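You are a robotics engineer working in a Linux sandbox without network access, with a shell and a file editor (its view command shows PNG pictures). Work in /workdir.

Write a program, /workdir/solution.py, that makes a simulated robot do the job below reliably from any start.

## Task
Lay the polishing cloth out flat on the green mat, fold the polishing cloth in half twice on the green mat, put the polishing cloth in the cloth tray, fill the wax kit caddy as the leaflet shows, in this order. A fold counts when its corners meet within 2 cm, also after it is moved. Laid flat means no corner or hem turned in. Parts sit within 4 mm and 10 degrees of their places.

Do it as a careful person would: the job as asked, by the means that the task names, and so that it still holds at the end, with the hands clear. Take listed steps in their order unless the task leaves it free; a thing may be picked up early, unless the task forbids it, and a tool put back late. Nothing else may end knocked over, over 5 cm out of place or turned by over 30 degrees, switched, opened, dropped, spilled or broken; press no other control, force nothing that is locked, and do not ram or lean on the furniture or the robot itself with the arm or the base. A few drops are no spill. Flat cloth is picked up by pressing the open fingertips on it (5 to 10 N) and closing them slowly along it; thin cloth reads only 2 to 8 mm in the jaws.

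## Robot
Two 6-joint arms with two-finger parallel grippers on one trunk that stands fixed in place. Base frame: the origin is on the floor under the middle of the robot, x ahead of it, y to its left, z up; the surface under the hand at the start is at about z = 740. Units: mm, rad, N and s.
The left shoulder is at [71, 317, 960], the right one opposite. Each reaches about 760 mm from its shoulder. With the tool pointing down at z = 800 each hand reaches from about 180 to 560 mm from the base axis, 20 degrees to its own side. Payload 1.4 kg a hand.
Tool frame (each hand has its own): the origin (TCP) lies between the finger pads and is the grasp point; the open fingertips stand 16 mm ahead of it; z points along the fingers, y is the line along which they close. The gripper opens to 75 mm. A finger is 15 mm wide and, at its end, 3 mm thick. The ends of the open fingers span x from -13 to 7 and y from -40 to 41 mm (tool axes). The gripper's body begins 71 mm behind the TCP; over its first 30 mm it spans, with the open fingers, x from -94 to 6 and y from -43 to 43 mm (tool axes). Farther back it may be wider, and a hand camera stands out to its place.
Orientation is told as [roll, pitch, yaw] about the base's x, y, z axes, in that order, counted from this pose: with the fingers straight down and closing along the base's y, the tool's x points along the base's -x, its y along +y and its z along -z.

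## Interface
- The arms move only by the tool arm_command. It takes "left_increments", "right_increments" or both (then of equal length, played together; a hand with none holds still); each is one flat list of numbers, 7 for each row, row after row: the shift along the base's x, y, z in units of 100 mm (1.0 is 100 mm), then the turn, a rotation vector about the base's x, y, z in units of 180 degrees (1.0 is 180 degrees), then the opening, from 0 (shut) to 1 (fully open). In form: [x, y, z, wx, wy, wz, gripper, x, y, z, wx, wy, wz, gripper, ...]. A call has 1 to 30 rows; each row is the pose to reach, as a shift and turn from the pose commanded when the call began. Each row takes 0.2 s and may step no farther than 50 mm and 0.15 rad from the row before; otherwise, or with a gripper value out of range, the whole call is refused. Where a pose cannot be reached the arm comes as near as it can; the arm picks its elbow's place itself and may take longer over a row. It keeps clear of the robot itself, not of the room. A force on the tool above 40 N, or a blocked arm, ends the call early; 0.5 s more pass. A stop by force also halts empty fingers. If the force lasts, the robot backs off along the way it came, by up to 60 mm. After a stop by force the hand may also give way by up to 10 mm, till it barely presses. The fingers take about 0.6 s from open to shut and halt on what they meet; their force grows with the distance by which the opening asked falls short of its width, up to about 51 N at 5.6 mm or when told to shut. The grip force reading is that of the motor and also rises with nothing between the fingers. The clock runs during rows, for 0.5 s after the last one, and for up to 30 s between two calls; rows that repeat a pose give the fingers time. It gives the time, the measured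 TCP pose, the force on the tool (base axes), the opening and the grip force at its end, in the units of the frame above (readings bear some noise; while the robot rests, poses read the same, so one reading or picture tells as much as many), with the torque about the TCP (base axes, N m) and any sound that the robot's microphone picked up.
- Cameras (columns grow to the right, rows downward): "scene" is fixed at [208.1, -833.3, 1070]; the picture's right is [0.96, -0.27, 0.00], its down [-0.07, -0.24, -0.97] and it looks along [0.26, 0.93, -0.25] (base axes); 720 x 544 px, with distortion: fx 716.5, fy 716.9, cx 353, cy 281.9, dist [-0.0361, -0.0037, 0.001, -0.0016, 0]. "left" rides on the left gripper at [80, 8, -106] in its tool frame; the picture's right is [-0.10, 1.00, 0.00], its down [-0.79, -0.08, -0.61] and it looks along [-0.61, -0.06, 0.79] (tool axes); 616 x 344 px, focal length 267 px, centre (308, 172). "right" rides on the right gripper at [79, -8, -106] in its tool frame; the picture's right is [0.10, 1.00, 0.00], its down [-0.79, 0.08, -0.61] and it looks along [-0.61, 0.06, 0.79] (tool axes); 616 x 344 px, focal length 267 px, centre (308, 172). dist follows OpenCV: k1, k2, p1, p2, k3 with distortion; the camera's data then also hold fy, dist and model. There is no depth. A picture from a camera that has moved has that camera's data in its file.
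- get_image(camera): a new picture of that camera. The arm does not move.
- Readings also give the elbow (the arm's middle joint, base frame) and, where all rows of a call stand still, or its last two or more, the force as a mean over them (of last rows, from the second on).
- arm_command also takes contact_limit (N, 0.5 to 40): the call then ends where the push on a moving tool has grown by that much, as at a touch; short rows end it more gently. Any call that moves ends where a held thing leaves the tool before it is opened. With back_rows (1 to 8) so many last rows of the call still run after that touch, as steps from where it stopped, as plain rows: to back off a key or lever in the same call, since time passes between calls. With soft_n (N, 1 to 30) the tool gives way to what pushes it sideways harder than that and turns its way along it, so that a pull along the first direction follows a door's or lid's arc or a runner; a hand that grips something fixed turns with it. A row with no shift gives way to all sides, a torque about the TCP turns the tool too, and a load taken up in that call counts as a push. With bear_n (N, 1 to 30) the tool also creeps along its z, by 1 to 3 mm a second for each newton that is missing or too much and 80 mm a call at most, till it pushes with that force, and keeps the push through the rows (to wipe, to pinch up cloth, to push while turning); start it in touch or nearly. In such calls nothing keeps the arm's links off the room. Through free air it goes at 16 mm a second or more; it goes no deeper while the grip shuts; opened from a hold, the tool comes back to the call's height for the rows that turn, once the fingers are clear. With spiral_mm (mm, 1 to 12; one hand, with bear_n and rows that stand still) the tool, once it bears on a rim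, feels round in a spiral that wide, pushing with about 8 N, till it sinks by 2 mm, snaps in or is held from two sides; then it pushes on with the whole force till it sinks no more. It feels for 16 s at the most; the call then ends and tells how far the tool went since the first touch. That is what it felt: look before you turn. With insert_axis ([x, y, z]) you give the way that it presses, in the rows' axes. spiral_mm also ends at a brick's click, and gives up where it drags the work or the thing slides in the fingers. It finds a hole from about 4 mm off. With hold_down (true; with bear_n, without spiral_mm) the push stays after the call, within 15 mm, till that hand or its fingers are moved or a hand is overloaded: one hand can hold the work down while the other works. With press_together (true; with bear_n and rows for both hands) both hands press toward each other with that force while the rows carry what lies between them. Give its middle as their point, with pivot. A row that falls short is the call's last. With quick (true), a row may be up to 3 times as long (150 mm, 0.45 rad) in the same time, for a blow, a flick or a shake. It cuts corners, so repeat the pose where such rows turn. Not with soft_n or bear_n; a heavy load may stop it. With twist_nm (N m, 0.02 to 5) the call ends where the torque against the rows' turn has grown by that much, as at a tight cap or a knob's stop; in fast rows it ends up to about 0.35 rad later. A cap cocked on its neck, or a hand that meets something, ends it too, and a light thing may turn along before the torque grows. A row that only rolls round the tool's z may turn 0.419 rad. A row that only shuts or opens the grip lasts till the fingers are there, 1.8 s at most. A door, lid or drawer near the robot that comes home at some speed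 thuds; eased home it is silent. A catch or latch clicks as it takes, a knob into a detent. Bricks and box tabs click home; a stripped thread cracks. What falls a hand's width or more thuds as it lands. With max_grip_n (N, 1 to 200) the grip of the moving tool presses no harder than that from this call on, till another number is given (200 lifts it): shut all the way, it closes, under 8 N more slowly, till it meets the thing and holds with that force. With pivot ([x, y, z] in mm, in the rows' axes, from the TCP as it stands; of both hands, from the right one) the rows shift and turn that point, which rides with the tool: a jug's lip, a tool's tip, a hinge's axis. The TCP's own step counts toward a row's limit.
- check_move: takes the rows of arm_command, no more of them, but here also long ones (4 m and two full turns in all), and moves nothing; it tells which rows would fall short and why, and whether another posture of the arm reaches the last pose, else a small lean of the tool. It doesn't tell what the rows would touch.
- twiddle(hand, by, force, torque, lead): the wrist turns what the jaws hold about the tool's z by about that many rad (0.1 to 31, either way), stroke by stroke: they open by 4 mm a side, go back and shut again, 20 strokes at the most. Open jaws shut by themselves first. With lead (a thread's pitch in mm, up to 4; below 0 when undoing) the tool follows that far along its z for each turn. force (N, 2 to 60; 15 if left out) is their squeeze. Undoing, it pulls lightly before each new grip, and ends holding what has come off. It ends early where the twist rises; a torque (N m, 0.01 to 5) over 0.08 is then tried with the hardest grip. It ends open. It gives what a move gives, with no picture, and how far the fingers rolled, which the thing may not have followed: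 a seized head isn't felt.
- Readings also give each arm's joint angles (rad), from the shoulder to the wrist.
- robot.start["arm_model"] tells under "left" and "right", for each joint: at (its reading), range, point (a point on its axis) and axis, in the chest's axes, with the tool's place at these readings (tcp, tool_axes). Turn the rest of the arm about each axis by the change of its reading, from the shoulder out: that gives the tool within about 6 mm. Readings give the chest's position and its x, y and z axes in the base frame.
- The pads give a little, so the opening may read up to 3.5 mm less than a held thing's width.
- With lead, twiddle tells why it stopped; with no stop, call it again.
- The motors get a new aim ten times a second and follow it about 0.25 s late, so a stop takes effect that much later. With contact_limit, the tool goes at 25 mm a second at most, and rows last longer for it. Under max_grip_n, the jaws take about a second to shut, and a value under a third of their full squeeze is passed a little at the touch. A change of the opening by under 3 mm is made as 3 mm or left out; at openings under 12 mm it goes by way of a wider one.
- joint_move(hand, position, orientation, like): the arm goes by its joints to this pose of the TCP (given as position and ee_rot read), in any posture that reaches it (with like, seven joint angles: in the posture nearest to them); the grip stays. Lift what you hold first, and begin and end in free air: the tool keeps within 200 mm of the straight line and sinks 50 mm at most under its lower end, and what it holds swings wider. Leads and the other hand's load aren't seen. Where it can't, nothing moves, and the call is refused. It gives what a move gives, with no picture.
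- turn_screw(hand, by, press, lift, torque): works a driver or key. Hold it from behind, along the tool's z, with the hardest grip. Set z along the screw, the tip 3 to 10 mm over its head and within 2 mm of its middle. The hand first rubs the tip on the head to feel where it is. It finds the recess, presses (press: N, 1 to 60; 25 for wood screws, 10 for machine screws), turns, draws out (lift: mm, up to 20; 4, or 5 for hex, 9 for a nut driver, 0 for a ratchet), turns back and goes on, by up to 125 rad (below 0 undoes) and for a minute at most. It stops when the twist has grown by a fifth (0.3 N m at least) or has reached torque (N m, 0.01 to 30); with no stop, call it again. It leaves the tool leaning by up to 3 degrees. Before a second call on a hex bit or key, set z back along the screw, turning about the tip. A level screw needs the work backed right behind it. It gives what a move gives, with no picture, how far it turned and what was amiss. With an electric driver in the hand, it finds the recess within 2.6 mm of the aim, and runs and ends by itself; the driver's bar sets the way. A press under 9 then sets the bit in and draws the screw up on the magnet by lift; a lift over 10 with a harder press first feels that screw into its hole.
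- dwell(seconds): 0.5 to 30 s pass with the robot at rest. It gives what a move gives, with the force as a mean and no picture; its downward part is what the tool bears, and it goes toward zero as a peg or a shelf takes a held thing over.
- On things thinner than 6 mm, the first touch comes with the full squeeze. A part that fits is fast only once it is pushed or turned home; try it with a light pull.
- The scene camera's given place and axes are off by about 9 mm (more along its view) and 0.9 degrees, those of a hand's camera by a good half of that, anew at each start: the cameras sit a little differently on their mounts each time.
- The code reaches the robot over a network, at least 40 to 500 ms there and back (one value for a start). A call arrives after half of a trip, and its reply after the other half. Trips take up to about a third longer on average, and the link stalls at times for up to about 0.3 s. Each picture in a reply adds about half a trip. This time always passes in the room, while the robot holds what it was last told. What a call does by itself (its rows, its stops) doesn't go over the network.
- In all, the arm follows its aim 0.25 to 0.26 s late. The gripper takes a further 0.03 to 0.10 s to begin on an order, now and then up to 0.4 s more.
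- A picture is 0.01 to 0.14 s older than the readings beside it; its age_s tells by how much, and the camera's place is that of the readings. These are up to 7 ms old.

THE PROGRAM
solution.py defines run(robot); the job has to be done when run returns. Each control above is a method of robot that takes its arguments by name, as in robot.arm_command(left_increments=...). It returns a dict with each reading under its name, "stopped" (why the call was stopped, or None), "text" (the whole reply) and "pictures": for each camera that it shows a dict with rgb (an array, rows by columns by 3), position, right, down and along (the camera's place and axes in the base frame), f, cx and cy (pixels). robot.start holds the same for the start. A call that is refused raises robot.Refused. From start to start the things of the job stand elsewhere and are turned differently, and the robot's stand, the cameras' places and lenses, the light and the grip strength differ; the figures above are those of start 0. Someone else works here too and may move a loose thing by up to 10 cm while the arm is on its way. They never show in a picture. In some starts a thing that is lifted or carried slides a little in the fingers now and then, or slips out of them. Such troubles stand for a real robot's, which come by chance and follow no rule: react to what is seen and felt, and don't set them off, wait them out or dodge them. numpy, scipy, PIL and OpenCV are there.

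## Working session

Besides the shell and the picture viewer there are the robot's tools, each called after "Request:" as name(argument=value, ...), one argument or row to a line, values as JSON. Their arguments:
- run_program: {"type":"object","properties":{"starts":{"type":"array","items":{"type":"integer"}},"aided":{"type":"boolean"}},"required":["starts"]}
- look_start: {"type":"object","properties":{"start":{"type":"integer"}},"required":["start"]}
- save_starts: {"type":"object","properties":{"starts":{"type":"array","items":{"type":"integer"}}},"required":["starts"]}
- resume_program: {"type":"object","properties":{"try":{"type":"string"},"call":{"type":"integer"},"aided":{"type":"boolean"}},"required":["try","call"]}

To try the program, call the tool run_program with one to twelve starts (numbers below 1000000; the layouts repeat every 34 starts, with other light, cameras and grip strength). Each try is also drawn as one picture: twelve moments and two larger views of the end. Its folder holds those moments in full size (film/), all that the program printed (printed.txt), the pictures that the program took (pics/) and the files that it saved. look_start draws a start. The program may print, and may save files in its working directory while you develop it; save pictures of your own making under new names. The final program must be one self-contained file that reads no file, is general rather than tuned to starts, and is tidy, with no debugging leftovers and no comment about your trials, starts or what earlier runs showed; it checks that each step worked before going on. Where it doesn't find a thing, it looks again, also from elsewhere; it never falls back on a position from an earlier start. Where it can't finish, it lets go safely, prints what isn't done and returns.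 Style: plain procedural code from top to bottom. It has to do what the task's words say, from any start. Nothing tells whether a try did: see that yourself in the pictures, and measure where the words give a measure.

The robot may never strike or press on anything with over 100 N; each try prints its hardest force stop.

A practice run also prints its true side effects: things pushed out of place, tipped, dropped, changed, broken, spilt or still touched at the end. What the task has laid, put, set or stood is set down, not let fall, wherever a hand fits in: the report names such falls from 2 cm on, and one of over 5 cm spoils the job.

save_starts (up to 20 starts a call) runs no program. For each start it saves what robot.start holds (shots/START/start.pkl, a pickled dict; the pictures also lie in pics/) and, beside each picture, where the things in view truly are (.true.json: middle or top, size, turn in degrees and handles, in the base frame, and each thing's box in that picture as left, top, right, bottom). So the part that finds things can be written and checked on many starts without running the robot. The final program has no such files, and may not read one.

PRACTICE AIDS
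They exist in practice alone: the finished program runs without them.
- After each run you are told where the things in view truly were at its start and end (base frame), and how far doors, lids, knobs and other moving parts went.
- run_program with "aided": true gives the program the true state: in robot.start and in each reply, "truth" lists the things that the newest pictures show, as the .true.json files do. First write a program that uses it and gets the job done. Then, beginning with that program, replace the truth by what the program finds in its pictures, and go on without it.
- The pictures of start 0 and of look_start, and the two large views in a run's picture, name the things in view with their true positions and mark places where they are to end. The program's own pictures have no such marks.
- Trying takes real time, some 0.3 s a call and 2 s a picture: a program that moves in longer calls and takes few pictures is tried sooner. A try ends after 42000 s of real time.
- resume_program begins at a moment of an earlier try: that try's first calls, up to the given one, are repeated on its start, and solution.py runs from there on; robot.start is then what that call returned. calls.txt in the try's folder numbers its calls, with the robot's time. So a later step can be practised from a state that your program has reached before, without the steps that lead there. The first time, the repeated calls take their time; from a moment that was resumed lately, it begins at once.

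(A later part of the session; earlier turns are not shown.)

```bash
cd /workdir; cat src/p6_fold.py src/x_dev.py src/x_resume.py dev/e13.py dev/mk.sh dev/fake.py dev/t7.py; cut -c1-600 src/x_layouts.py
```

```text
# ---------------------------------------------------------------- folding and stowing the cloth

def frame_of(outline):
    """The middle of a nearly oblong outline, and its axis that lies nearest to the mat's x."""
    corners = fit_rectangle(outline)
    sides = unit(np.roll(corners, -1, 0) - corners)
    return corners.mean(0), sides[np.argmax(sides @ mat_way(0))]


def border(outline, point, way):
    """Where a ray from a point inside leaves the outline."""
    beside = np.abs((outline - point) @ across(way)) < 10
    along = (outline - point) @ way
    return point + way * np.mean(along[beside & (along > 0)])


def fold_lengthwise(outline):
    """Pinch both ends of the long middle line, so that the halves hang side by side, and lay them toward the robot."""
    middle, ahead = frame_of(outline)
    turning, options, ends = wrapped(bearing(mat_way(0)) - bearing(ahead)), {}, {}
    crease = np.clip(335 - errors_of("mat")[0], -150, 10)
    for hand, sign in zip(HANDS, (1, -1)):
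        inside = middle + sign * (CLOTH_HALF[1] - 28) * across(ahead)
        point = (border(outline, inside, ahead) + border(outline, inside, -ahead)) / 2
        ends[hand] = from_local("mat", (crease + 22, sign * (CLOTH_HALF[1] - 26) - np.clip(errors_of("mat")[1] / 8, -20, 20)))
        options[hand] = pinch_options(hand, point, bearing(ahead), 22.5, later=(ends[hand], turning))
    pair = best_pair(options)
    if pair is None:
        return False
    axes = {hand: tool_turn(plan["yaw"] + turning) for hand, plan in pair["plans"].items()}
    stops, shifts = laying_stops(ends, axes, -mat_way(0), CLOTH_HALF[0] - 25, 115)
    log("ACT fold", shifts)  #DEV
    pinch(pair["plans"])
    return lift_and_lay(stops, axes, 30.0)


def plan_crosswise(outline):
    """The hand for the strip's open side with its pinch and its leaning away, and the other hand's pinch at the crease; or None."""
    middle, ahead = frame_of(outline)
    hem, crease = border(outline, middle, ahead), border(outline, middle, -ahead)
    best = None
    for hand in HANDS:
        inner = pinch_options(OTHER[hand], crease + 16 * ahead, bearing(ahead) + np.pi / 2, 90)[:250]
        for plan, lean in itertools.product(pinch_options(hand, hem, bearing(ahead), 22.5, state["fold bite"])[:24:2], np.array([0, 10, 20, 30]) * DEG):
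            swing = spun(lean * at_height(across(ahead), 0))
            pose = plan["end"] + 8 * UP + TIP_AHEAD * (np.eye(3) - swing) @ plan["axes"][:, 2], swing @ plan["axes"]
            q = motor_angles(hand, *pose)
            if not inner or slack(q) < 0.01 or clearance(hand, q, 10.0, ("arm",)) < 8:
                continue
            gap = arms_gap(OTHER[hand], np.array([other["q"][0] for other in inner]), q)
            cost = plan["cost"] + 0.7 * lean + np.array([0.6 * other["cost"] for other in inner]) + np.maximum(48 - gap, 0) / 30 + 100 * (gap < 10)
            if cost.min() < (100 if best is None else best[0]):
                best = cost.min(), hand, plan, pose, inner[np.argmin(cost)], lean / DEG, gap[np.argmin(cost)]
    return best


def fold_crosswise(outline):
    """Pinch both ends of the strip's short middle line, hang it, and lay it toward the tray."""
    found = plan_crosswise(outline)
    if found is None:
        return False
    _, hand, plan, pose, inner, lean, gap = found
    log("ACT fold2", hand, "lean", lean, "gap", gap, "cost", found[0], "inner", int(inner["yaw"] / DEG), leaning(OTHER[hand], inner["end"], inner["axes"]) / DEG)  #DEV
    park(OTHER[hand])
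    if pinch({hand: plan}, 8.0):
        slide(hand, *pose, step=12)
        pinch({OTHER[hand]: inner}, 8.0)
    ahead = frame_of(outline)[1]
    swing = turn(2, wrapped(bearing(mat_way(0)) - bearing(ahead)))
    poses = {hand: pose, OTHER[hand]: (inner["end"], inner["axes"])}
    middle = (pose[0] + inner["end"]) / 2
    end = from_local("mat", (to_local("mat", middle)[0], np.clip(-60 - errors_of("mat")[1], -170, -55)))
    axes = {name: swing @ turned for name, (_, turned) in poses.items()}
    stops, shifts = laying_stops({name: end + (swing @ (position - middle))[:2] for name, (position, _) in poses.items()},
                                 axes, -mat_way(np.pi / 2), CLOTH_HALF[1] - 10, 80)
    log("shifts", shifts)  #DEV
    return lift_and_lay(stops, axes, 24.0)


def stow(outline):
    """Take the folded cloth by its last crease and draw it over the rim into the tray, so that its layers stay taut."""
    middle, ahead = frame_of(outline)
    centre, tray_axes, _ = state["fixtures"]["tray"]
    way, hand = -tray_axes[:2, 1], "right"
    end = centre[:2] + 72 * way
    turning = wrapped(bearing(way) - bearing(-across(ahead)))
    plans = pinch_options(hand, border(outline, middle, -across(ahead)), bearing(-across(ahead)), 30, 32.0, (end, turning))
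    if not plans:
        return False
    park(OTHER[hand])
    log("ACT stow")  #DEV
    held = pinch({hand: plans[0]})
    if held:
        height = MAT_Z + TIP_AHEAD
        points = [at_height(plans[0]["end"][:2] + 30 * way, height + 45), at_height(centre[:2] - 130 * way, height + 45),
                  at_height(end - 14 * way, height + 42), at_height(end, height + 8)]
        held = carry({hand: points}, 16, {hand: tool_turn(plans[0]["yaw"] + turning)}, ("tray",)) and holds()
        cloth_truth("held")  #DEV
        look(hand)["tag"] = "held"  #DEV
    let_go(24.0, ("tray",))
    return held


def dump(name="views"):
    keep = [{k: v for k, v in view.items() if k not in ("soft",)} for view in state["pictures"]]
    pickle.dump({"views": keep, **{k: v for k, v in state.items() if k not in ("robot", "pictures", "reading")}, "reading": {k: v for k, v in state["reading"].items() if k != "pictures"}}, open(name + ".pkl", "wb"))


def truth(name, cam="scene"):
    r = state["robot"].get_image(camera=cam)
    for t in r.get("truth", []):
        if t["name"] == name:
            return t


SHAPES = {"polish bottle": [(21, 115)], "glass rinse bottle": [(19, 110)], "tire gel bottle": [(17, 100)], "detailing brush": [(13, 129), (35, 30)],
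          "car wax tin": [(28, 46)], "buffing pad": [(23, 55)], "waxing pad": [(23, 55)]}


def layout():
    if "layout" in state:
        return state["layout"]
    things = {t["name"]: t for t in state["robot"].start["truth"]}
    return min(LAYOUTS, key=lambda s: sum(length(np.array(things[k]["centre"][:2]) - v) for k, v in LAYOUTS[s].items() if k in things))


def from_true(xy):
    return from_local("mat", np.asarray(xy, float)[..., :2] - LAYOUTS[layout()]["cloth tray"] - (0, 355))


def true_room():
    x, y, yaw = errors_of("mat")
    for name, shape in SHAPES.items():
        state["parts"][name] = {"xy": from_true(LAYOUTS[layout()][name]), "foot": 740.0, "shape": shape}
    state["fixtures"]["tray"] = (at_height(from_local("mat", (0, -355)), 754), turn(2, yaw), np.array([128, 113, 14.0]))
    state["fixtures"]["leaflet"] = (np.array([x + 228 + 65 + 40, y - 30, 872 - 20]), turn(1, 0.46), np.array([45, 260, 150.0]))


def cloth_truth(tag="", cams=("scene", "right", "left")):
    t = None
    for cam in cams:
        t = t or truth("polishing cloth", cam)
    if t is None:
        return None
    c = np.array(t["own_corners"])
    log("TRUTH", tag, np.c_[c[:, :2] - LAYOUTS[layout()]["cloth tray"] - (0, 355), c[:, 2] - 743].astype(int).tolist(), "open", t["lies_open"], "top", t["top_z"] - 743, "sides", length(c - np.roll(c, -1, 0)).round(), "diag", length(c[:2] - c[2:]).round())
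    state.setdefault("truths", []).append((len(state["pictures"]), tag, t))
    return t


RESUME = 'eJzsvXk8lk37Py5kaZUl2uwkIVuyzolSKilLCEVCksragmQPEaE9ZYlCVEjCNactsqZEpJRsWaOyF9/ncx0X9+fh1+v3/f5/zx/PP889M+dcjZnjON7LeDNefXiFjtrOR4uFsti4uB47cdjVJjp05Um3E47npCyOnHK2kTrh5uB67LCz8+Fz0aFLLJxtjpw66eLq7HbENToqOnQh9b+MDmU+aQ3/SVT0brqA6K0LrKIvRutHi+1esFszINpuYehCa9dzjjb/04XeVjE6OAj+X4bQBarRurq6u6b/06j/s5vONdoqWJONno7uxbHmkI0GkaS7cyr3m3w7wvFj2ZSciCKR7+ilz+uYSjh8Nku4kBhFaH48PU5yPiHoaC134PhaoWFtQqm5Ojj4CkEwnf50Z4zPjSg+uXq5spPF7H8306IkJmwWpHxGg68FShmuPkVxe4WCWVqtiVLVx0+SMs2IG/pnHod5nyKUdjMrHG4eJINuKQ+EbewhRzSer8gI/kbyZCLOn0vUiHSLhQ0K+6+QM+OGZHdPeQlzqXffMRe8JbqsIGlI63hrKW+B2oNVlMppXzLBWHNbYqMVeS78m2Igqyl5XL3qsfuYL1nR2CtRWhBAnEs/dk+q/QAR3uMcnC6ZQ1TY0zWqsQST3OvCdF5uyJ5dR2lB3X2txF2EikFY9wC3NbHxpNblZ6IexHAaB8OLMGNy7nrrtaO7mBsn0dvpgEyvD2+RoMt78wJWW6IqVPSbJ48p8Tv28/BGMQ+C4URD4u8eVnUpzw7L/O0jhIm1vG+wyktykUptAme1M3lxtVf/9quRs+OzWGTtCAj+SWglvgqzEewgUMuy7I1sS9VTxV29tl4/TsikxH87J+dHEuxGscvDDckIIX619z7u6oe1xaUdGazUrb7Ha/RPRsz73pkW/Z+d8Z99dMrNyjXajtGO+X82mh3r7DbbrRkYbbciWJM/iI7uz/hSbjPNZURs8TM/+r3F2D152nNlyQukcVkj6vTJfGTtdPyic2MEPvDrRe7lrcV4ZorqZBmmGzaW6GjpyoeNlWF4vPH9uUUHb2OGL8cOjOdfRXM/SSH4iNvS54qYy2VZB1+xLDJKS5Y8om+K6e8fKxc4HoEuR+zoWHfmKro9avzC6lMoeZZ88GbVeUsyhHPYIkFGhZTO+ROX+jEKD6r2HX2z32F2/NzDi5nNngiRWblm3lm9fOTA5K96iyAxoqgv3EdGIRGvEqo7f9zpNJqK7LMIaUjAd/ksDVd2MRGKjXGW+X0V6EGvkvpJ6yKs6vtTakFqEX7dvejuPa40dLRG041PqHt2Hj2VNtGo8iP4EQrg/KV2GckdUhKMXFKLXvMeD/A/E4PnrpfvrdP7AyoaKFD/yCbRcmWs+Pm98GcbY7xGv4ru9xFnLGW8/5Rw2kE0HXMnVq0kjLApvnfNx8mcSDhozqp3yYTY2auY4ZMTgx/vvW52rzBl9jukjsubNKxSJ7vWh59se9KJj0csVMh1FyEnRSmHDUp88BPCrC5XoAr1fFCTsma8hpwTRFZuWHCGPGdj84iSFkXohZfon9+1dN6f9kyTK4R9YK+he+d53x80nJ2jyH3qO1axu+0mu6wNGRtu/jgs9QQXXJLTyeG7NvtdtWNoya3rWXhbQp4wl+UTvCdXIfPAlyLcxhxTPoBS5u2HesvLngViD7Cq6/eT2W22WGqF3VIOGSNU8g4JSNy6hs2373HRkCpDHmOdxjZ8MmRR5I8ykQ+qxIXvdpdGfuwjPRvXWddtw3hDj/rg2UPvZ39/t+rbl99ybCHy1vFuNjHnIZf1GLvWFUkTqx+WFu1pTMUllHrRz9oZWLBV1aXHIxlxMp9XLSorwybLVrUcP3QLL/LgZLj89hLa4HBQxaXbGb0SUAwudj2P663zo56vcZ6d55xa5wO7nVooRjBL5fXb7QgTOt0VU8LYYVVK+oOkffPWK1a5kFXrCxtWKU865anJiIzdv+WFIBZUa57xSeUyH1pW/zVgsaA6CsUqu6yXCBMhX7SrDlipkJo5a+wzeJaQfMZdBZV3nJH0LUV/1apjs+P/shgqaDzXj+7bTabmW5L4Xn9zDXNkKxZqkJH0dtqPT2fvt5b3sMNFIs82NydYIvfakYj78UbEKQnWReqeB8jVKSZpp3+/mrd/ZxqRCefBrhzYBzuGjpRUSa0nuL7+7r5usIL8pZWx2a46AUu+1nvTLVg4+111It2sOdH3UF6nYYA9/onZhabsmJ8OIR/bXF/xnc/n/T7Cp72NhXit8RIXh5VntuVggeoMmVWJaWgYtxu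97MpGSxQ37GjsdsHM0kOnWo+qE3kfEiqtAmTJ2lXb4kSlQol8xcH43zH38W6+zKb9Y6Wz6/ma1nI0h0+dYFhSd9CzaymRbsXMkuK6n3TcH//QbiISNd69+/zKcBDaV8DXdjY1HOkMjnF/e1yGgnxV3xsIBiJ+/oymrDfH8YC09DbTKiecMp0aOx3kjhyu31v8wCh8dh1GO9+3JxlK40bP9DfvFovjUt50hZsaDkiAovPCSEJr3u+bOqYo22n4W034w6s9LRrtFKWeKK6f15jwGTEVm6rgdZgiL1BabCWHx9bcun7XVJFULfBr36kqQ1x/8C3KiWQkkuruX9pw5DgeDT9wPpHTZnb8A7+n2Srv9OD7w3zrl365j3zDBHXi07Ow41SRvIiAKuLpHrM1uuSGSnTM/PdyaGKTd5HxomOmpI2oaISXnhHBnZDzK3RZxbx/n5lWcBvuBZmjcB4so+0Dk2tTFovi2Inf+KeDVm44Kr2iaCzDkTP7XYt3WyikDSbgi825ex/dyMUc6ZUSI4Wf8FrGRd8+fA+a9/uY95TGcluboJA7N7mqVYKxdKECo+xkJDZk1vRpiw7CVZrpLV730tD9Nc0HrU2kSbldIyejPm0g9w6f/VOZFEGaX1F0MLS7jofeu5xRyXafXU/Nhc9S+fxq5I0ewftvIugJ1amxDUvl9Ig7t7MfUnLdEQPFwq1QNAU7yBY12DOGIDrTPRyiCjdQv+Ndw8a6K+gUsbS9MPYiPvtOckvcu314N9fex7wVxmjfLp4zYxw+s+sghNdnhtWqYeSw8kMtVscjX3OXD0rZ4Ker2oJOCWnMW++UkwrOecOEGIkNqyPlF+CLR+7Lle3upEhaNJ16HjJF8b/I8IdpkxTObdE/88hsEzEm2iiKxTcQ7lfFUsqkR1Gut7RE3XtTbHvfr+j6t+2z46cTednX0l9jf44cRa6KbHShjYFfxKkd1T6bamXX2Ivo15skW5kY41tI5WVX8QEsu1lwsGOKn9hmt7fBQ0OR2Nhdsf/R4JW/7gf5CxAf5OrBvfB0B5wHvhTYB9JrfFa1MuSiF+O3pcoMU2fHma52OBnHboEstO2rmvsC0MYs3NZ8KQnnuxrJsjglzz8fbtdp/skWxitFJYeaG9biEYaKcA4TV2QZoHclrusi7jUsKrzBFIcdGbuDx1Mj8TaPDQ6SN1aQer4tzkn9i0hbO4Xn6z+m4VtnQwQElP/5jjiuwBaJ0wtIBpbyB+8UeYgYZobMn/lTKN5fqIun9S4a7LOO/73LF3e+kdNq1HyAREtzAii3ndAdepL9k4AbCr+7kF39vD1urFy06NAbNtR7QIHVYq0G+sDeWhb+zXX236F+s8SaGm4h/PDd7cQyYSmcwXIvzMXUDB92rDjcU8c5bz+cyp/ijl3Sq8Z6/tijXzvbKHSdxhPaB++onb0TkBW29rVa9pV4sv0CD64y1TKuf/EUjZ5vEzRTWEGYWjgEfjIoQ5n2gT4HV2viBXbS7KOt/+w3792yB89rXkJ/1r9Pt66PRWrlFyUHh2tQOW7uyTPZgmpbTVQcRvUw0+iIqeHIVhx3Ssbs1Zt23BkW8mB98GrCu2kLFm7vpvxtPwQOQZzYbwfxgX8N3AsmUXAeXPoN+6CmVaCfy2Jy9t+hxOpIYkeiPq5y61wRX+CDWVpHfhwUvIp2c1jE/17vPe/3UXbNoITrLUHVpfrvu34pIkvWnpNV7A7YvHlq15iYHu7b+cZ8q7ozVnZ5srzGfi1RLSV+eeUyJcL9ZbeoXKYMwRM65hZcdwKx2ugnE/H+s9/BPpJywfUkC3FGevuKjWY2hO/BH07Ft0VIRfPvBZ8eJ6G+puffW1kC8aP49U93rhhDy+jeGfiU+SI6oeQjAvKx+JrMcE8801XUFkfeuDhgiJ8yvVgvoHYYnzYzDpa7Hz87j07cks6C2D0ot2Xc9OaoMXozHrZSNf8i+tT9JeNYh9K8/b/Eq9HyNoUTO7QX6bDcW4Z+e2vXat/voigVbkrDe1iwyDmPX4FsmqiLohDw9u1K8pXZrk69J4okk7rL6+ofHfhdV+EVXW47JJzw8fjHZrvZ8c0yWXbyMdTinA8q1zjOV+Dlinx0K6+PY8aT31dqHLHCy/oLg1+89UYiC/2SuvJPIZZ6JwutBhmS1/L5ZNopJfJ4a9XkffrEv54P/7Z/2/9u+30hb5wchXzhuBDEiT27ID4wrIV74ZMvnAcz/bSeX7+3cdQdZfMVxqWz+SKFXXbeFsYX0YSlwfOKYv95+w+LcZxOMhPHCy7KNaydXokuB1VsVt+vj5VyXe/u3+WGNl4b2a3q540Vuy+v7wxlJti7phckHxrD6Q2MPj/MuQjL5/dL4mW9scHBsX2u/IGz33FmjZdBd+JXLHT4zp5kzWK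0ckJK10K5E+9M3pHUvt4U7a+96pE/fhgJWl4cXeauj1XP/77/wNMRJUfUWB5dZ4iWTv60zH6/FS9NuJn/UJwD9enflVPcJYc+dJTxC7McnJ3nW8ikItNCRvxDzXm6poILT5X/OOryn4Tn+YbBTveeKrW5673q+Pm+Klmu5pvQvLSlI59ydeJDekthoto43wdmtavVar/w0qaTDfR4qlip6f4II/mh8EE/JXEU8bANVRy9GobvHh8Z9FwogZMahrfFPZWf/Q6BBOuyxt6rSMJZeTnHbX8UueOK1PMNT9GX578VKZ/XItHuF7xbFylh34cJ9+QEN+Bp+ztvIi6wkROkL2spJytRkKx7kvLa+q/nw8ZuqB84xULeWELLF9xpcaLQDogPnD3hXpjpp0fbB+fecf68EFiLrizhulbxmIIjlHRQtcXReffFPo+H9z4NC+P1dYu6mAod8O1Nye8XdHthvWOhooHnvPFYyNKpr2cu4om4VT+Hbw5h493PH/25MYbEIuVS0s8RxCHJP5xsWpZY46vSrhuWEbPr+fmH0V/52zhuak1tvnCu9T95PX3Ft74ppGKraJTqq4vDWJduyjRyQslb5ISDkT8urhaxqKRcxFw1Z4/lLdmP6Zu7BScXaiGlTdqLHiXLoccfV9y8XKKCvUNvhuQu/idvcOJJ76g7Toc2NhoPh736o/bb83jFQgo/tjB/6Wa/Yfm83/cWIZ8bNVRB2S227yfHXazGsKOJkeQoV6vay8U5lvlFTXs9ZbvB+gk17Vp9o5sl7cjPbnrVNblRfOKOfxjir8QXDJukZP2l0WTD+a27j4rMjq91vTvMLDkdjXOVn73+4DQuvSi8YtOlSPyYsixjWeky/ODuaq99N2RwhXPaWs/3K1FSSGZnKQM30cKS8HpQlYcs8nvZynYz+K/5Zu9rqCPxYqgfELS8sZqWL7zKgDjR6gvEBzP9FuvAedC5GPaBW+rDC+9NBtBdTosSu90P5/0+MdvORdltUMTSn9dYfik+hg4fULhnEFOMP1v32i09ehuNPHzpo88Th4XepoT29jETexyWiCckrCFeWd/e9FX5AFGxO99tb2c0kt6kU33A5MnsesLrTa2NtMbwg6DxaNk1LGR4RbWNpGcXThJrORqsKI2D9J9SVIPjkciWta4KW9LxqomfDK5v7qEnl1nynKT98e3TFYdf3fBAag699sH2Rvjgg9dDNo+Xo8OfWHWW1PwTh9/NMYml3JBDaxpXZpGnNRFT+gKWPO7TaIFEIoORU9e8+My3Ir329vtxypev5b/seX6pLVGsLx/X6KUcPHOlf0CPCXuGVQ/mm61Hu7ZVrR4OGcOKC4tCTjatIdOYVPytvN+hlemmJe57tVDCSL6ReNY/9Y1Jl+i6p0Vv8DTjoiFiJAOHrotVLONvx0tYL3j4n92F45OeNsYfdEIFdoysX72M0aLXPlLF0bLkoX57M5dNS4nGbbEO7CLz/31m2vgQ1BPf0EMdqekI1A+cOCBvNDoN+cKhpf8dJ/48AveCugicB2EcsA8MPtjFOyoMz5sPiT8aWlfFj371CHSU/5JGX/sSzGNKrHDyCr/BjdGleFHRFmV6xRgczX1jT9V6VqJB91rweUcesn/K2eV34DA+5KuwyOJEHpZSNbss9rZi9jua3yKePDs2kn4BtyuD3CDyfPHNQ6tcgBg589VGrvc0yhNfcDnW/j6KZ0lxj4wQQHQJDJO6nVfQ3e449uy0c4iBScK3YfAEvnxj9I+/pBi+7/pGIpReDzn2Lwps93aZnecL/xfz/i5RnGV+pEC1TgarL5qWTDtjhrv32fQ4rOOb9/fWFfSiUeLUoNr51NMHDlZ3UPIztiBf80IKvSpK27awiLJrY2rUEUt+7JzXofDRl4Eci/cvfpnCTRhaR532Lq1HT3M6OgQu7sbCVpv3rhnaNTv+e8O1y1tEY/GimOEtaqMJyGT0XaXQg1p0sDnqvGuKCto3Zme3zGkP7rQ8nG6mtwN35ZuuujotQJ5l8xWWfyNOfIlYuXGFTui/8eS/7d/2b/t/bpKBgDPV0vAFWTeoK3/phXrivlioIwnfg/rBTD8NccgXtl+AOJFDHeKDt9JwL8ydRxD9iSz3SkZFUu7xJ3U+UbKOh58pPVqltjPFdFRnYAnWifXpaExVQ79e1IuRPYn4XaDnccEzGcirqNj+89OXuH6Z6h3CQg6zqz8Oj+jeM3t+2ol2ajGEpCH9rmdWAVLhmM3j5kcN10Sk0em6c91bAXw6hWTxP7oe33BWOaS7lx8R63RfGToiPEjDFwyuCxw6VbMA9UWdsVy2+Zsas40iXvnhB6XEz7jsueQ/ccEmobAdiMhTe3Ik5E2lAkWNnaVrcf7nW5QwMe5K2X0v5+UXjg9XjA7dDKC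MbVxXlDlwTm3nvfcPLVguqJ36GFG/QjZazV1AQ9QtKUvt2PpogdPJN5HsSGfLvcCn+OfEmjMGkz745H0Og8G3XWqyDlLc2b5fZscvkX4RYPzJCqk93hb3k1MeF8sdjnc/b4RF9tJfC3eupFT+Ebm30Ogz5VaR1bMYnXo1d64bEcLjVej4dWGRgL212DOpetO5SeKv8WSwO+CNHjScaQZfiKDVlWVEoJ6YUwZ1pJl+8rS8UZSWL9xpgTgxsg/ig7nz9NH2QWhSn0WlXgHKldLxULgmgnimhNa1pEkj9cH9e7fT9VMKOtMn/dufo4sTUpXC4yk4Z6JRdlMAI7Fd/idfL< truncated 14724 characters >Ifz4HgZ7IMVSRyn7fNU1Vkl4/Sbuh4Rv90DF1kwd5CBGd/U5fpESD7T9Xbo2r7Z72A+F3x74ZoSIjw724lZ2pO0tMM3CK8c0uBF5YujvCvIG41n99s8kid35B6hL/jBSSyIbOhXH5BXZ78bMcVUzKm+U0aEVWvV5b/yoyYL4B2Ozx/g/QUGEnz3hcTAb32DJ/hs/zgE/soz/XhI8FM1sgUfTebl4J/YkgC+eXPnsfwB/kh0NF+ctD/ghzLYAD4YbXrgf1D1O42qezei6Z337Aad69JroG9cvQN0bTPjXvYDHYutJ+gXOmuBtx5iBHzlFXeAp8rD8pjKT9zVDry0QzQ+klgU8FD+XAL+geJzwJ3buwFvnJnnthrgC78ToK78RQzqievDoY40bz/oQL7AMwBxous3BWp88CYN7oUtGnAe1HLBPlA4oTPVLrVSvYghJa1zJ0kyb7YeJJNUCf4PLeMKXmqz48cw+R6+phVNush30JXG3iY3FqYk9D8tJxXoLdIjJORIScuPutr2e4ll0l96HruqE1PRCxNYvxQQI9saSy7qsal/tKHXHhAz+ut+0KW9x7KyAN7h4L0G7y9s8gbf/epE8FtXsgWf7Zl+J2O/U311c3XBT5VjJfhobj8O/olz53k1DT5Zv5+AP5INzRfnJwY/lGdHf1F9MIJp/geHOkD3TlcPeucwD9C5nlgC+saZcdkaQM/UPw46Fm1z0C+YfRKi8tYf7w2j8pVXiwNPlRQCfuI0jZcmvA34SJjGQ+HeCvyDZaWAO8/M430McCYLP8AXMvShrvyZVk+cu14pWt74iZYvDNPixDhafLCXdi+co50HO5lgH1Q1nco2fMyjfrzuJ/Ix1id1WytF17Jbz46fUjA1eki6gAx//eb3zb5X5PKc6eTCkDfEt/1fNkiMGZE+Ernh5wwQafNwn3nRVRHSspZRvGt9D5G5KT5N27KDWHptTV3IG5O/7gfubniX57MhvMeiSYF3OH66wPsL0ufAd/9VO/itz/Rj8QB/5fGt4Kvr4QN+qgefgI/m3HmWx4Jf2pGj4JOlVQz+SCrJ4IvT6GlM9UO59Al8MMKywP/gzAPQvWt1g95ZZyPoXGfG9UgBXZsXG+iZVi8HHUuUKugX0IITVN56efIyKl+Z2Rd4qoY0fmJUEvDS1FWBjyQnCDyUbXXAP5iZx3MN4I01NJzpQiXgC7a3oa48d73itPrB5iOQNzbdhXxBShbiRA8C4oPXL+BeQApwHmyn7YPQdq+sQwwj6MSvB/IcZv/8HUpr1BQLZKmSLMzrlCdTdhI34iPil+4UIW8VqS9vDmxA8sc/GavyVyHbnh2ce59SUGaS/D77+tVEw57bR0ZjtpLSr64N5o3f+ms86cEP7zO5OMO7PMJMptT3WPKkfKjvcDxRhfcX7GT/23dfshx8thVWe1H9lWWUwVeX+4T8f/mpzjQlC/DNo+dLofqlqU5tp/pkXRraRPVHcl/CRfXFOcUNfigLOcAHo5oH/A9Y14Du/euS/9Y7b7kI+sb828+oujZ2XdAzlQeaU3UsliaZVP0C/dsDVN66BuMrKl85/z3wVM0owE9cqAS8tKIU4CMNrvhvHsqIDeDOlimAN5pFAs60Zey/8YWZ9ohWR7Lyh/pBuw7kjSNakC+oFECc2GIC8cFtEu6FK7TzwGwY9sERhYlz9z7Qz/49L90VkHO435DYkFWwK2S7EsnwlPt4s8du4vpLubM3Uorxb8PFL3nkv2GF3TWfX3Bi7Bjcd2fBUT1CODC9Z5RJhHyysU13zfDf+VH/tn/b/27iJ+C9Np3j8E5XNhPdiv95nymzLpf6Ls+rPTLU91gYO+EdjtmO3uC7f8UV/NaV3cFn279rNdVfee4895TAR3NAHPwTubvBN0+6GfzStumDTxbfO/BHIkPBF+fpuxGqH0qFIvhg5DHwUP0PZsY1fgl65yYZ0Lku+Qj6xhsKI1Rd25Qq6JkkLoCOZTAF9Av6O4C3/i4M+MptbMBTnfgO/ERRaeClzcwTygg8l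KEJ4B/cuAG4c6Yb4I1z17uHVlem1EA90XA11JEq6aB+cPMk5I3r3CFfOLAG4sRNhRAfPKHdCwXacB7MjOtzpoBnx1ATocBSXz+hfYG4JCE9qOVbSI4HKu0aNZ9AZNS6x905JuSerIinAwNLiKtJZHiHYyVpqXx8pdfJEvKI6+WGD5fU/6rvNky5TH2375kivNemuUGA+k5X8c7n1PeZti2Hd3l8ouA9lpl+r8zh/QUVffDd/xnJSvVbr1gAPttz5yHvg5+qO1pB9dHsqdSm+ifeWw++efFVmOqXdu4o+GRpDBZR/ZEWIPDFOVGaQ/VD8dkEPhgz46YwClB1745Km6l652XF/FSdq59fEFXfaC+/k6pri850pOqZ+m8VUXUsuqagXzh+FnjrobuAr8xxCniqnoLAT5yZp+IO8JGkvwAP5QyNf3AnEHDnuet9kwX4gpsD1JXLraCeWPQV6kiHGqB+oPAa8sYUQcgXPtPixFhafHA/E+6FmXE7p99R98G2zxrHmvpaCPtbXi3hCheJkyfI+MAiE0KFNWNZ2mNGsiNtm2HQiaOEhYLZ2c1XnAl8Wlzxhtt14j/X6UFmz4G/xg+fr8P7jXu/wLt9MWxC1Pfaiibhna7r+fA+k+4OeJdnph/TVniH41oIvL+wfQP47mesraf6rc+dR4YPfHXJ3+CnqhYIPpp1DAVU/8QOI/DNa2MDvzTbR+CTZbWij+qPlKALvjgjMuCHMjPuMp4Uqv9B93XQvdM3gt7ZVgh0rl0qoG909gNdGyMb6JmqtoOORWoY9AvM1cBbFyKBrzyRCDzVmXlKDYGXtp4EPlIvjYdidgb4B3PXK0rDmfS6AF9gWg51ZcP/0965h8W0r3GcLkL12CiRaNBWqOQWsbXW1kkxLsnRVrbLxEwzTDOZS4onopsym2iptCdyKXlcQsndULF32GwdUqEdKUqHwnZtt0+t71o9x5jkPOff1j/zJOv9/da0Zs3v977v9/O1QD5xjgp5pCAR8gf2+cy+kdkvhO3DOjGfWR+wcaUOeB6YJOI+KKv0dC+svk8kXft516D9ZsSO1L5uKQu4GqLKaZb8Ti/NiMCFi8N9jxKzp3t7yyovEVfH285VKoa1+XwQ1ZyjfTy3X4B/46aX+bRvX0j1X7Rfm+EB+HR5ecGfiT3P/ij8WDhH4cOhiFpL+y9M9Ad3X3scFQm+8utacHUjVQtonmqiNTia9atjaH7ibSG4eX7nwEuLPOJOc7Kk6eAjdb4FLg4b15GXTnMwcqoO0PyDHFfo3sdFQe9cvLKc1rlGBkDfuNYTurYVjJ5p8HboWDK+g35hjBn61ql76Fdmx5mpRH9inDv60syYfiRLDvpQtK/38g3UG028UGc63gP1BbEMeeU1vsgn2uUhj/Tz+0V0/mC6D/aNY/KxX0hm1ols3A9B+F5YwzwPSn7DfdDnyY9L3upXuxZfOnTF91HahXlTxLZ19oWui66Hj79rbUC88/rhb/uSkUTvuAz/V85t82nt3OHneroEPp7xb+Df2PMP+PZNuQW/tsEf4NPFnvfyGnx5chfCj8XmNHw4wlNFtP+C9jgPRw+lOdvLYsBXli0CV/cdw1PtfusszdFsYviJvAhw8wi7XTQvbb0UnKw/Q8BHYuM2nQAPpWm2C83BOHMV/IOzCujeqz9C77zqEXSu+nuhb/ywC7q2X4dCz/TsJnQsfz2AfuHpS/Sts+P8bYo+1dn/RH+i3hD0pWW5oR9J+3oDU1B39pGi3nj8GOpM3l1RXyhh8spjS5FPnCBAHmnyCOQPxomxb/Rg9gtsXCMK64M5PfC9UK3G82BPAe4D9W0JvzGt1vXms5fZl/6R4TpFHeXyy6hpxOFgp/Siy6MIr8cLl3a/+1ub+4v6Cvj6RljCzzWDAx9Paz/4N554Bd++OGP4tbXeD7vgzyTeDl+eLlL4seyUwYdDe5zjx8BbT8wBZ7ufXibNV15jDq5uajB4qhofcDRDy8BPjDa2pLl5V5zAS9tSCk4WG9c/Blwc0UjwUBr7gIOxyRL8gzfnoXt/+xx6ZyMb6FyjK6BvfPwndG1n1NAzhTdCx5LP6BfYcVwo9CvnxKJP1SYC/YmFnuhL075eZ6b/YOwJ1J1dQ1FvzDREnUn6CvWFqTnIK19h8okN+5FH8mTyB7Ge2Deyca9kYZ1YyqwP+jzE90L+93gexDD3gfXzCCt1aZMrcWZW/8yeby8UXA1afb52guanjOR78Tp4NuzhuQ/+zia34eubUwQ/1ylu8PE8cAX+jRGMbx97XqMUPl2CcPgzud6AL0/wGfixaI+T0w/c/WVF4K3rM5xtiT34ytVZ4OrGMzzVXqPB0XQvAz8xhQNu3tMl4KWxcTNqwUcSfAQXx2U5eChJmeBglE0E/yAoHLp3c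0bvTDA61wcfoG+80wBdW64Z9Ezv/gUdCztO1b/Rtz68H/qVrcPRp3phIvoTta/XPRZ9KE0c9B9stEbdeZEt6o2nbqDO9G4r6gtm25BXTmXyiZsSkUeatxn5g9bP1T7sFxY3+tHrxJMSrA+Cd+B7oX8yngeTK3AfDHB9O8Ep2IVMDhEPD/bVuxhd2tnKvSikbet3xud740j4O8cOga/v2Hnwc83cAx9PFR/+ja3n3YRf29OGPfDpug1/pv4G8OXRHmfUDvgvdKXA3TddB956hAqc7fLBm2i+8m6Gq5vO8FRNNeBolmaAn+jbRU1z89i4ZQXgZPU3AR+pz1ZwcdYVgIfy7UNLmoORwvAPOjO695Mm0Dv/4ACda3Et9I2OCdC1KWTQM7HjrDOHfsGd6VtvqpxH9yvH3UGfqvb1TmL6kerGog9lhTP6DywkqDv75qLe+DEVdSY7d9QXtjN55ftMPnFNKPJIbNzpzL7RaCX2C0+ZdWIUF+uDe3J8Lzy7hueBI3Mf5Ffst6qqsyXTqgqORqQltJmvTmL83sls+Hyv3wl/Z3UOfH3Dt6jPt/i5vi/71Mcz/jF8+7wWwa8tioBPV51Utz8TdQw+HD574L+w9ltw9zcmhtK89VN54GwPYvjKCd3A1TVyAk81eS84mjlnP+UnumnAS3s9DJyss0ngI/n5goujmOJB81CmJ4CDsY3hH7wNhO49Vgi98y0ZdK41CdA3jtHSte2dDB3LblfoF0zPoW+9WKy7X/mn3ehL836CfiTZbPShZDf2pfsPcott6LrzcKbeWCtEnWlAEuoLK64jr3xb9Gk+UbMS+YMRqePofSPlgP1C4l2sEwMfYH0g34nvhccleB4cZu6Dk1VK4Y5Jn+dLOo6Oo+PoODqOjuN/OSgF5a8yDJQqJQoqjLJTGYj5AgUlNBAacTtFUcJuMZQ3ZcftzNVv/qFnrFtfU7vZvcuPzCWd3xP1Q+0GkJKGw5XEQL+LLXF0nMXVj6bP87RIOho5pPiU5tYDxwVdnGo0lQJTe721lRrOcst7fqUvCBuvlBNXt2Vrjm1wyypKOKJRW+T9GqX4jkg3mlX7fHulpnHC4X2LZ9UQLeNEUypDmShA+KV5drN+YRqZN5c86Du5znSb1cXAhMEHC+Lbn6fszdNvus44TdhV1R2ibGs0gxoe+cRGV2o+Fjr3fXL3BeHcvzGla2k2sdd5uoJcnEVczj49K2zoDI1Mv+zhwV2VmtKA2jVFU9l5KlveT4m85Z0VWnuQQbmCluPz8fUw62/oPwkpJ+nXcD7ZEmWmUG/m/M7RVAwldPi/QyhVhkE8mYKekco0SCoWyYUcf6lCIebT/6QXEqrjTWVjq50qf28aEE3WPB73fK5JGB1bZSCQShWUBxnDoYdUGcqFvCA+tZDimnPl0RRPqeoVIObJ5RyZSCLn/9dgwjltj5QR0ud6hTqU9FnqdvmNxwZ6JOH81kGEvs3he3MldPgeCpGMzwngi78ytmPgqgPDDcLJGZ3KR2ryQnTG7sldhtjL+AqeSCySBHD8ZUq5sL3Y/vopm+ec30DKhztMEkwM1RXbjmvKXR9NcYdwB0ZTfKXKeClPxlnFC+EoRJL2wpeYK8+Mqg8iey79o2Z+xmqdU7fiOtJTN/ZXCgQtEw/iLWsvLi8m8hzXRE6OntO833PV/XZbcMfTcbs3z/UrwzbcE91Q/yIjV+5zd/AqX6crrHAzT6lUdRWIQhRKGR/3pYFCxtN1G7KfbeMJr23jBq4mjxvvKN/iufwiHSw+hmzvs61cbpWnaXpBCPwKkwyrtrauoZmfNezvv/zErCfaGIeZHf7XEnwAyR/x2smenl0MpTIS83kCMf9Lz65gs7DvqzNjyPsn7SyEB5kIaXHtXh/34aZpwYfqWudfIRnsnS66r3U99dq/b92rsud/xfWFT2WuLwivF/2Z62t+4vFEgU7Nf0eh9ecxuiCGk4e6sJfN+CeatOwwj+cG5UTopWku3OR6ovjvS7IZq18TL98V56p+zyIWrDKvG+bToGmJLVd1EfNCpUoFxdVXOv4Hz7nmZw=='


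def resume(robot):
    import base64, zlib
    kept = pickle.loads(zlib.decompress(base64.b64decode(RESUME)))
    state.clear()
    state.update(robot=robot, aim={}, goal={}, sense={}, grip={}, holding={}, pictures=[], t0=time.time(), floor=870, misses=0, **kept)
    state["reading"] = robot.dwell(seconds=0.5)
    for hand in HANDS:
        q = read_angles(hand)
        park_q = np.array([(1 if hand == "left" else -1) * 0.75, -0.15, 1.65, 1.35, 0.0, 0.0])
        aim = kept["aim0"].get(hand, park_q + FRICTION_LAG * np.sign(park_q - q))
        state["aim"][hand], state["goal"][hand], state["sense"][hand], state["grip"][hand] = aim, q, np.zeros(6), jaw_width(hand)
        log("resume", hand, (aim - q) / DEG)
def run(robot):
    wake(robot)
    try:
        calibrate()
        true_room()
        state["floor"] = 870
        k = [0, 1, 2, 3, 4, 5, 6, 7, 9, 12, 22, 27].index(layout())
        state.update({"rounds": 8, "inset": (34, 44)[k % 2], "hem inset": (36, 48)[k // 2 % 2], "bite": (22., 26., 24.)[k % 3], "fold bite": (26., 32.)[k // 4 % 2]})
        log("layout", layout(), "PARAMS", [state[key] for key in ("inset", "hem inset", "bite", "fold bite")])
        try:
            outline = spread_cloth()
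            log("FLAT")
        except GiveUp as e:
            log("GIVEUP", e)
            state["holding"].clear()
            outline = survey_cloth()
            lies_flat(outline)
            cloth_truth("survey", ("left", "right", "scene"))
        corners = fit_rectangle(outline)
        if area_of(outline) > 0.85 * 4 * CLOTH_HALF.prod() and abs(unit(corners[1] - corners[0])[1]) > 0.8:
            for step, share in ((fold_lengthwise, 0.62), (fold_crosswise, 0.35)):
                for _ in range(2):
                    log("DONE", step(outline))
                    outline = survey_cloth()
                    lies_flat(outline)
                    cloth_truth("survey", ("left", "right", "scene"))
                    if area_of(outline) < share * 4 * CLOTH_HALF.prod():
                        break
                else:
                    return
            log("DONE", stow(outline))
            spot = on_mat(0, -355, 0)
            look_from("right", spot + 130 * np.array([[1, 1, 0], [1, -1, 0], [-1, 1, 0], [-1, -1, 0]]), spot + (-30, 0, 300), FULL_OPENING)["tag"] = "tray"
            cloth_truth("end", ("right", "scene"))
    except Exception as e:
        import traceback
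        log("GIVEUP", traceback.format_exc())
    finally:
        dump()
#!/bin/bash
cd /workdir; python3 dev/build.py solution.py src/p[1-8]*.py src/x_layouts.py src/x_dev.py "$@"; python3 -m py_compile solution.py
# a kinematic stand-in for the robot: checks rows and lets plans be tried without the simulator
from load import *
class Refused(Exception): pass
class Fake:
    Refused=Refused
    def __init__(s,start):
        s.start=start; s.t=0; s.pose={h:chain(h,state['aim'][h])[2:] for h in HANDS}; s.w={h:75. for h in HANDS}; s.calls=0
    def reading(s):
        r={'stopped':None,'text':'','time_s':s.t}
        for h in HANDS:
            q=solve_chain(h,*s.pose[h]); sg=1 if h=='left' else -1
            assert not np.isnan(q).any()
            q=q-FRICTION_LAG*state['sense'][h]-state['push'][h]*yielding(h,state['goal'][h])
            r[h+'_joint angles']=[-sg*q[0],q[1],0,q[2],q[3],sg*q[4]+np.pi/2,sg*q[5]]; r[h+'_grip_width']=max(s.w[h],2.5); r[h+'_force']=[0,0,0]
        return r
    def arm_command(s,**k):
        for h in HANDS:
            if h+'_increments' in k:
                rows=np.reshape(k[h+'_increments'],(-1,7)); assert len(rows)<=30
                p0,R0=s.pose[h]; p,R=p0,R0
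                for r in rows:
                    p2=p0+r[:3]*100; R2=spun(r[3:6]*np.pi)@R0
                    if length(p2-p)>50 or length(turn_between(R,R2))>0.15: raise Refused('step')
                    p,R=p2,R2
                s.pose[h]=(p,R); s.w[h]=rows[-1,6]*75; n=len(rows)
        s.t+=0.2*n+0.8; s.calls+=1
        return s.reading()
    def dwell(s,seconds): return s.reading()
    def get_image(s,camera): return {'pictures':{},'truth':[]}
def fake_world(lay,base='006_start3'):
    V=load(base)
    start=pickle.load(open(f'/workdir/shots/{lay}/start.pkl','rb'))
    start['truth']=[{'name':k,'centre':v} for k,v in LAYOUTS[lay].items() if k!='caddy yaw']
    state['holding']={}; state['pictures']=[]; state['push']={h:0. for h in HANDS}; state['layout']=lay
    errors_of('mat')[:]=[*(np.array(LAYOUTS[lay]['cloth tray'])+(0,355)),0]
    for h,sg in (('left',1),('right',-1)):
        state['goal'][h]=state['aim'][h]=np.array([sg*0.75,-0.15,1.65,1.35,0,0]); state['sense'][h]=np.zeros(6)
    state['robot']=Fake(start); state['reading']=state['robot'].reading(); state['parts']={}; state['fixtures']={}
    true_room(); state['floor']=870
    def look(hand):
        v={"hand":hand,"rgb":V[0]['rgb'],"q":read_angles(hand),"sense":read_sense(hand),"opening":jaw_width(hand),"f":V[0]['f'],"centre":V[0]['centre'],'number':0}
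        place_view(v); state['pictures'].append(v); return v
    S.look=look; S.register_on_mat=lambda *a:True
from fake import *
def poly(c):
    c=np.array(list(c)+[c[0]],float)
    if cv2.contourArea(c.astype(np.float32),True)<0: c=c[::-1]
    return from_local('mat',np.vstack([np.linspace(a,b,int(length(b-a)/2),endpoint=False) for a,b in zip(c,c[1:])]))
def rect(x0,x1,y0,y1): return poly([[x0,y0],[x1,y0],[x1,y1],[x0,y1]])
for lay in [int(a) for a in sys.argv[1:]]:
    fake_world(lay); out=[]; state.update({"rounds": 1, "inset": 40, "hem inset": 44, "bite": 24., "fold bite": 28., "misses":0,"laid toward":1})
    S.cloth_truth=lambda *a:None; lines=[]; S.log=lambda *w: lines.append(w)
    m=errors_of('mat')[:2]
    def attempt(name,f):
        if os.environ.get("ONLY") and name not in os.environ["ONLY"].split(","): return
        lines.clear(); S.cloth_outline=lambda v:None; survey_cloth(); t=time.time(); t0=state['robot'].t
        try: r=f()
        except GiveUp as e: r='FAIL %s'%e; state['holding'].clear()
        out.append('%s %s sim %.0f cpu %.1f %s'%(name,r,state['robot'].t-t0,time.time()-t,' '.join(str([np.round(x,1).tolist() if isinstance(x,(float,np.ndarray)) else x for x in w]) for w in lines if w[0] in('PINCHED','BEYOND','lay','draw out','ACT fold','ACT fold2','shifts')).replace('np.float64','').replace("'",'')[:330]))
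    def tip(o,xy): return min(tips_of(o),key=lambda t:length(to_local('mat',t['xy'])-xy))
    def pair(o,a,b,w,depth,last,diag=False):
        p=plan_pair(o,tip(o,a),tip(o,b),w,diag)
        return 'NO PLAN' if p is None else lay_by_pair(p,depth,last)
    e=np.clip(340-m[0],-90,-30)
    o=poly([[e-8,212],[e+170,-120],[e+110,-240],[e-10,-140]])
    attempt('draw',lambda:draw_out(tip(o,(e+110,-240))))
    attempt('diag',lambda:pair(o,(e-8,212),(e+110,-240),469,232,False,True))
    sg=1 if m[0]>365 else -1; tr=np.clip(335-m[0],-165,-100) if sg>0 else 140
    o=poly([[tr+sg*230,228],[tr,36],[tr+sg*35,-6],[tr,-48],[tr+sg*230,-240]])
    attempt('short L',lambda:pair(o,(tr+sg*230,228),(tr,36),300,360,False))
    attempt('short R',lambda:pair(o,(tr+sg*230,-240),(tr,-48),300,360,False))
    o=rect(*sorted((tr,tr+sg*340)),-150,150)
    attempt('rot L',lambda:pair(o,(-200,150),(200,150),360,300,False))
    attempt('rot R',lambda:pair(o,(-200,-150),(200,-150),360,300,False))
    o=rect(*sorted((tr,tr+sg*300)),-180,180)
    attempt('clean',lambda:pair(o,(tr,180),(tr,-180),360,300,True))
    o=rect(-150,150,-180,180)
    attempt('near',lambda:pair(o,(-150,180),(-150,-180),360,300,True))
    attempt('far',lambda:pair(o,(150,180),(150,-180),360,300,True))
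    attempt('fold1',lambda:fold_lengthwise(o))
    c=np.clip(335-m[0],-150,10); dy=-np.clip(m[1]/8,-20,20)
    attempt('fold2',lambda:fold_crosswise(rect(c,c+150,-180+dy,180+dy)))
    y=np.clip(-60-m[1],-170,-55)-10
    attempt('stow',lambda:stow(rect(c,c+150,y,y+180)))
    print(lay,m,*out,sep='\n   ')
LAYOUTS = {0: {'polish bottle': [419, 408], 'glass rinse bottle': [284, 472], 'tire gel bottle': [330, 388], 'detailing brush': [695, 348], 'car wax tin': [353, 685], 'buffing pad': [408, 509], 'waxing pad': [514, 367], 'wax kit caddy': [607, 544], 'cloth tray': [440, -255], 'caddy yaw': 47.0}, 1: {'polish bottle': [457, 300], 'glass rinse bottle': [369, 351], 'tire gel bottle': [722, 157], 'detailing brush': [722, 75], 'car wax tin': [411, 77], 'buffing pad': [435, 218], 'waxing pad': [362, 187], 'wax kit caddy': [592, 177], 'cloth tray': [490, -555], 'caddy yaw': -96.0}, 2: {'polish bottle':
```

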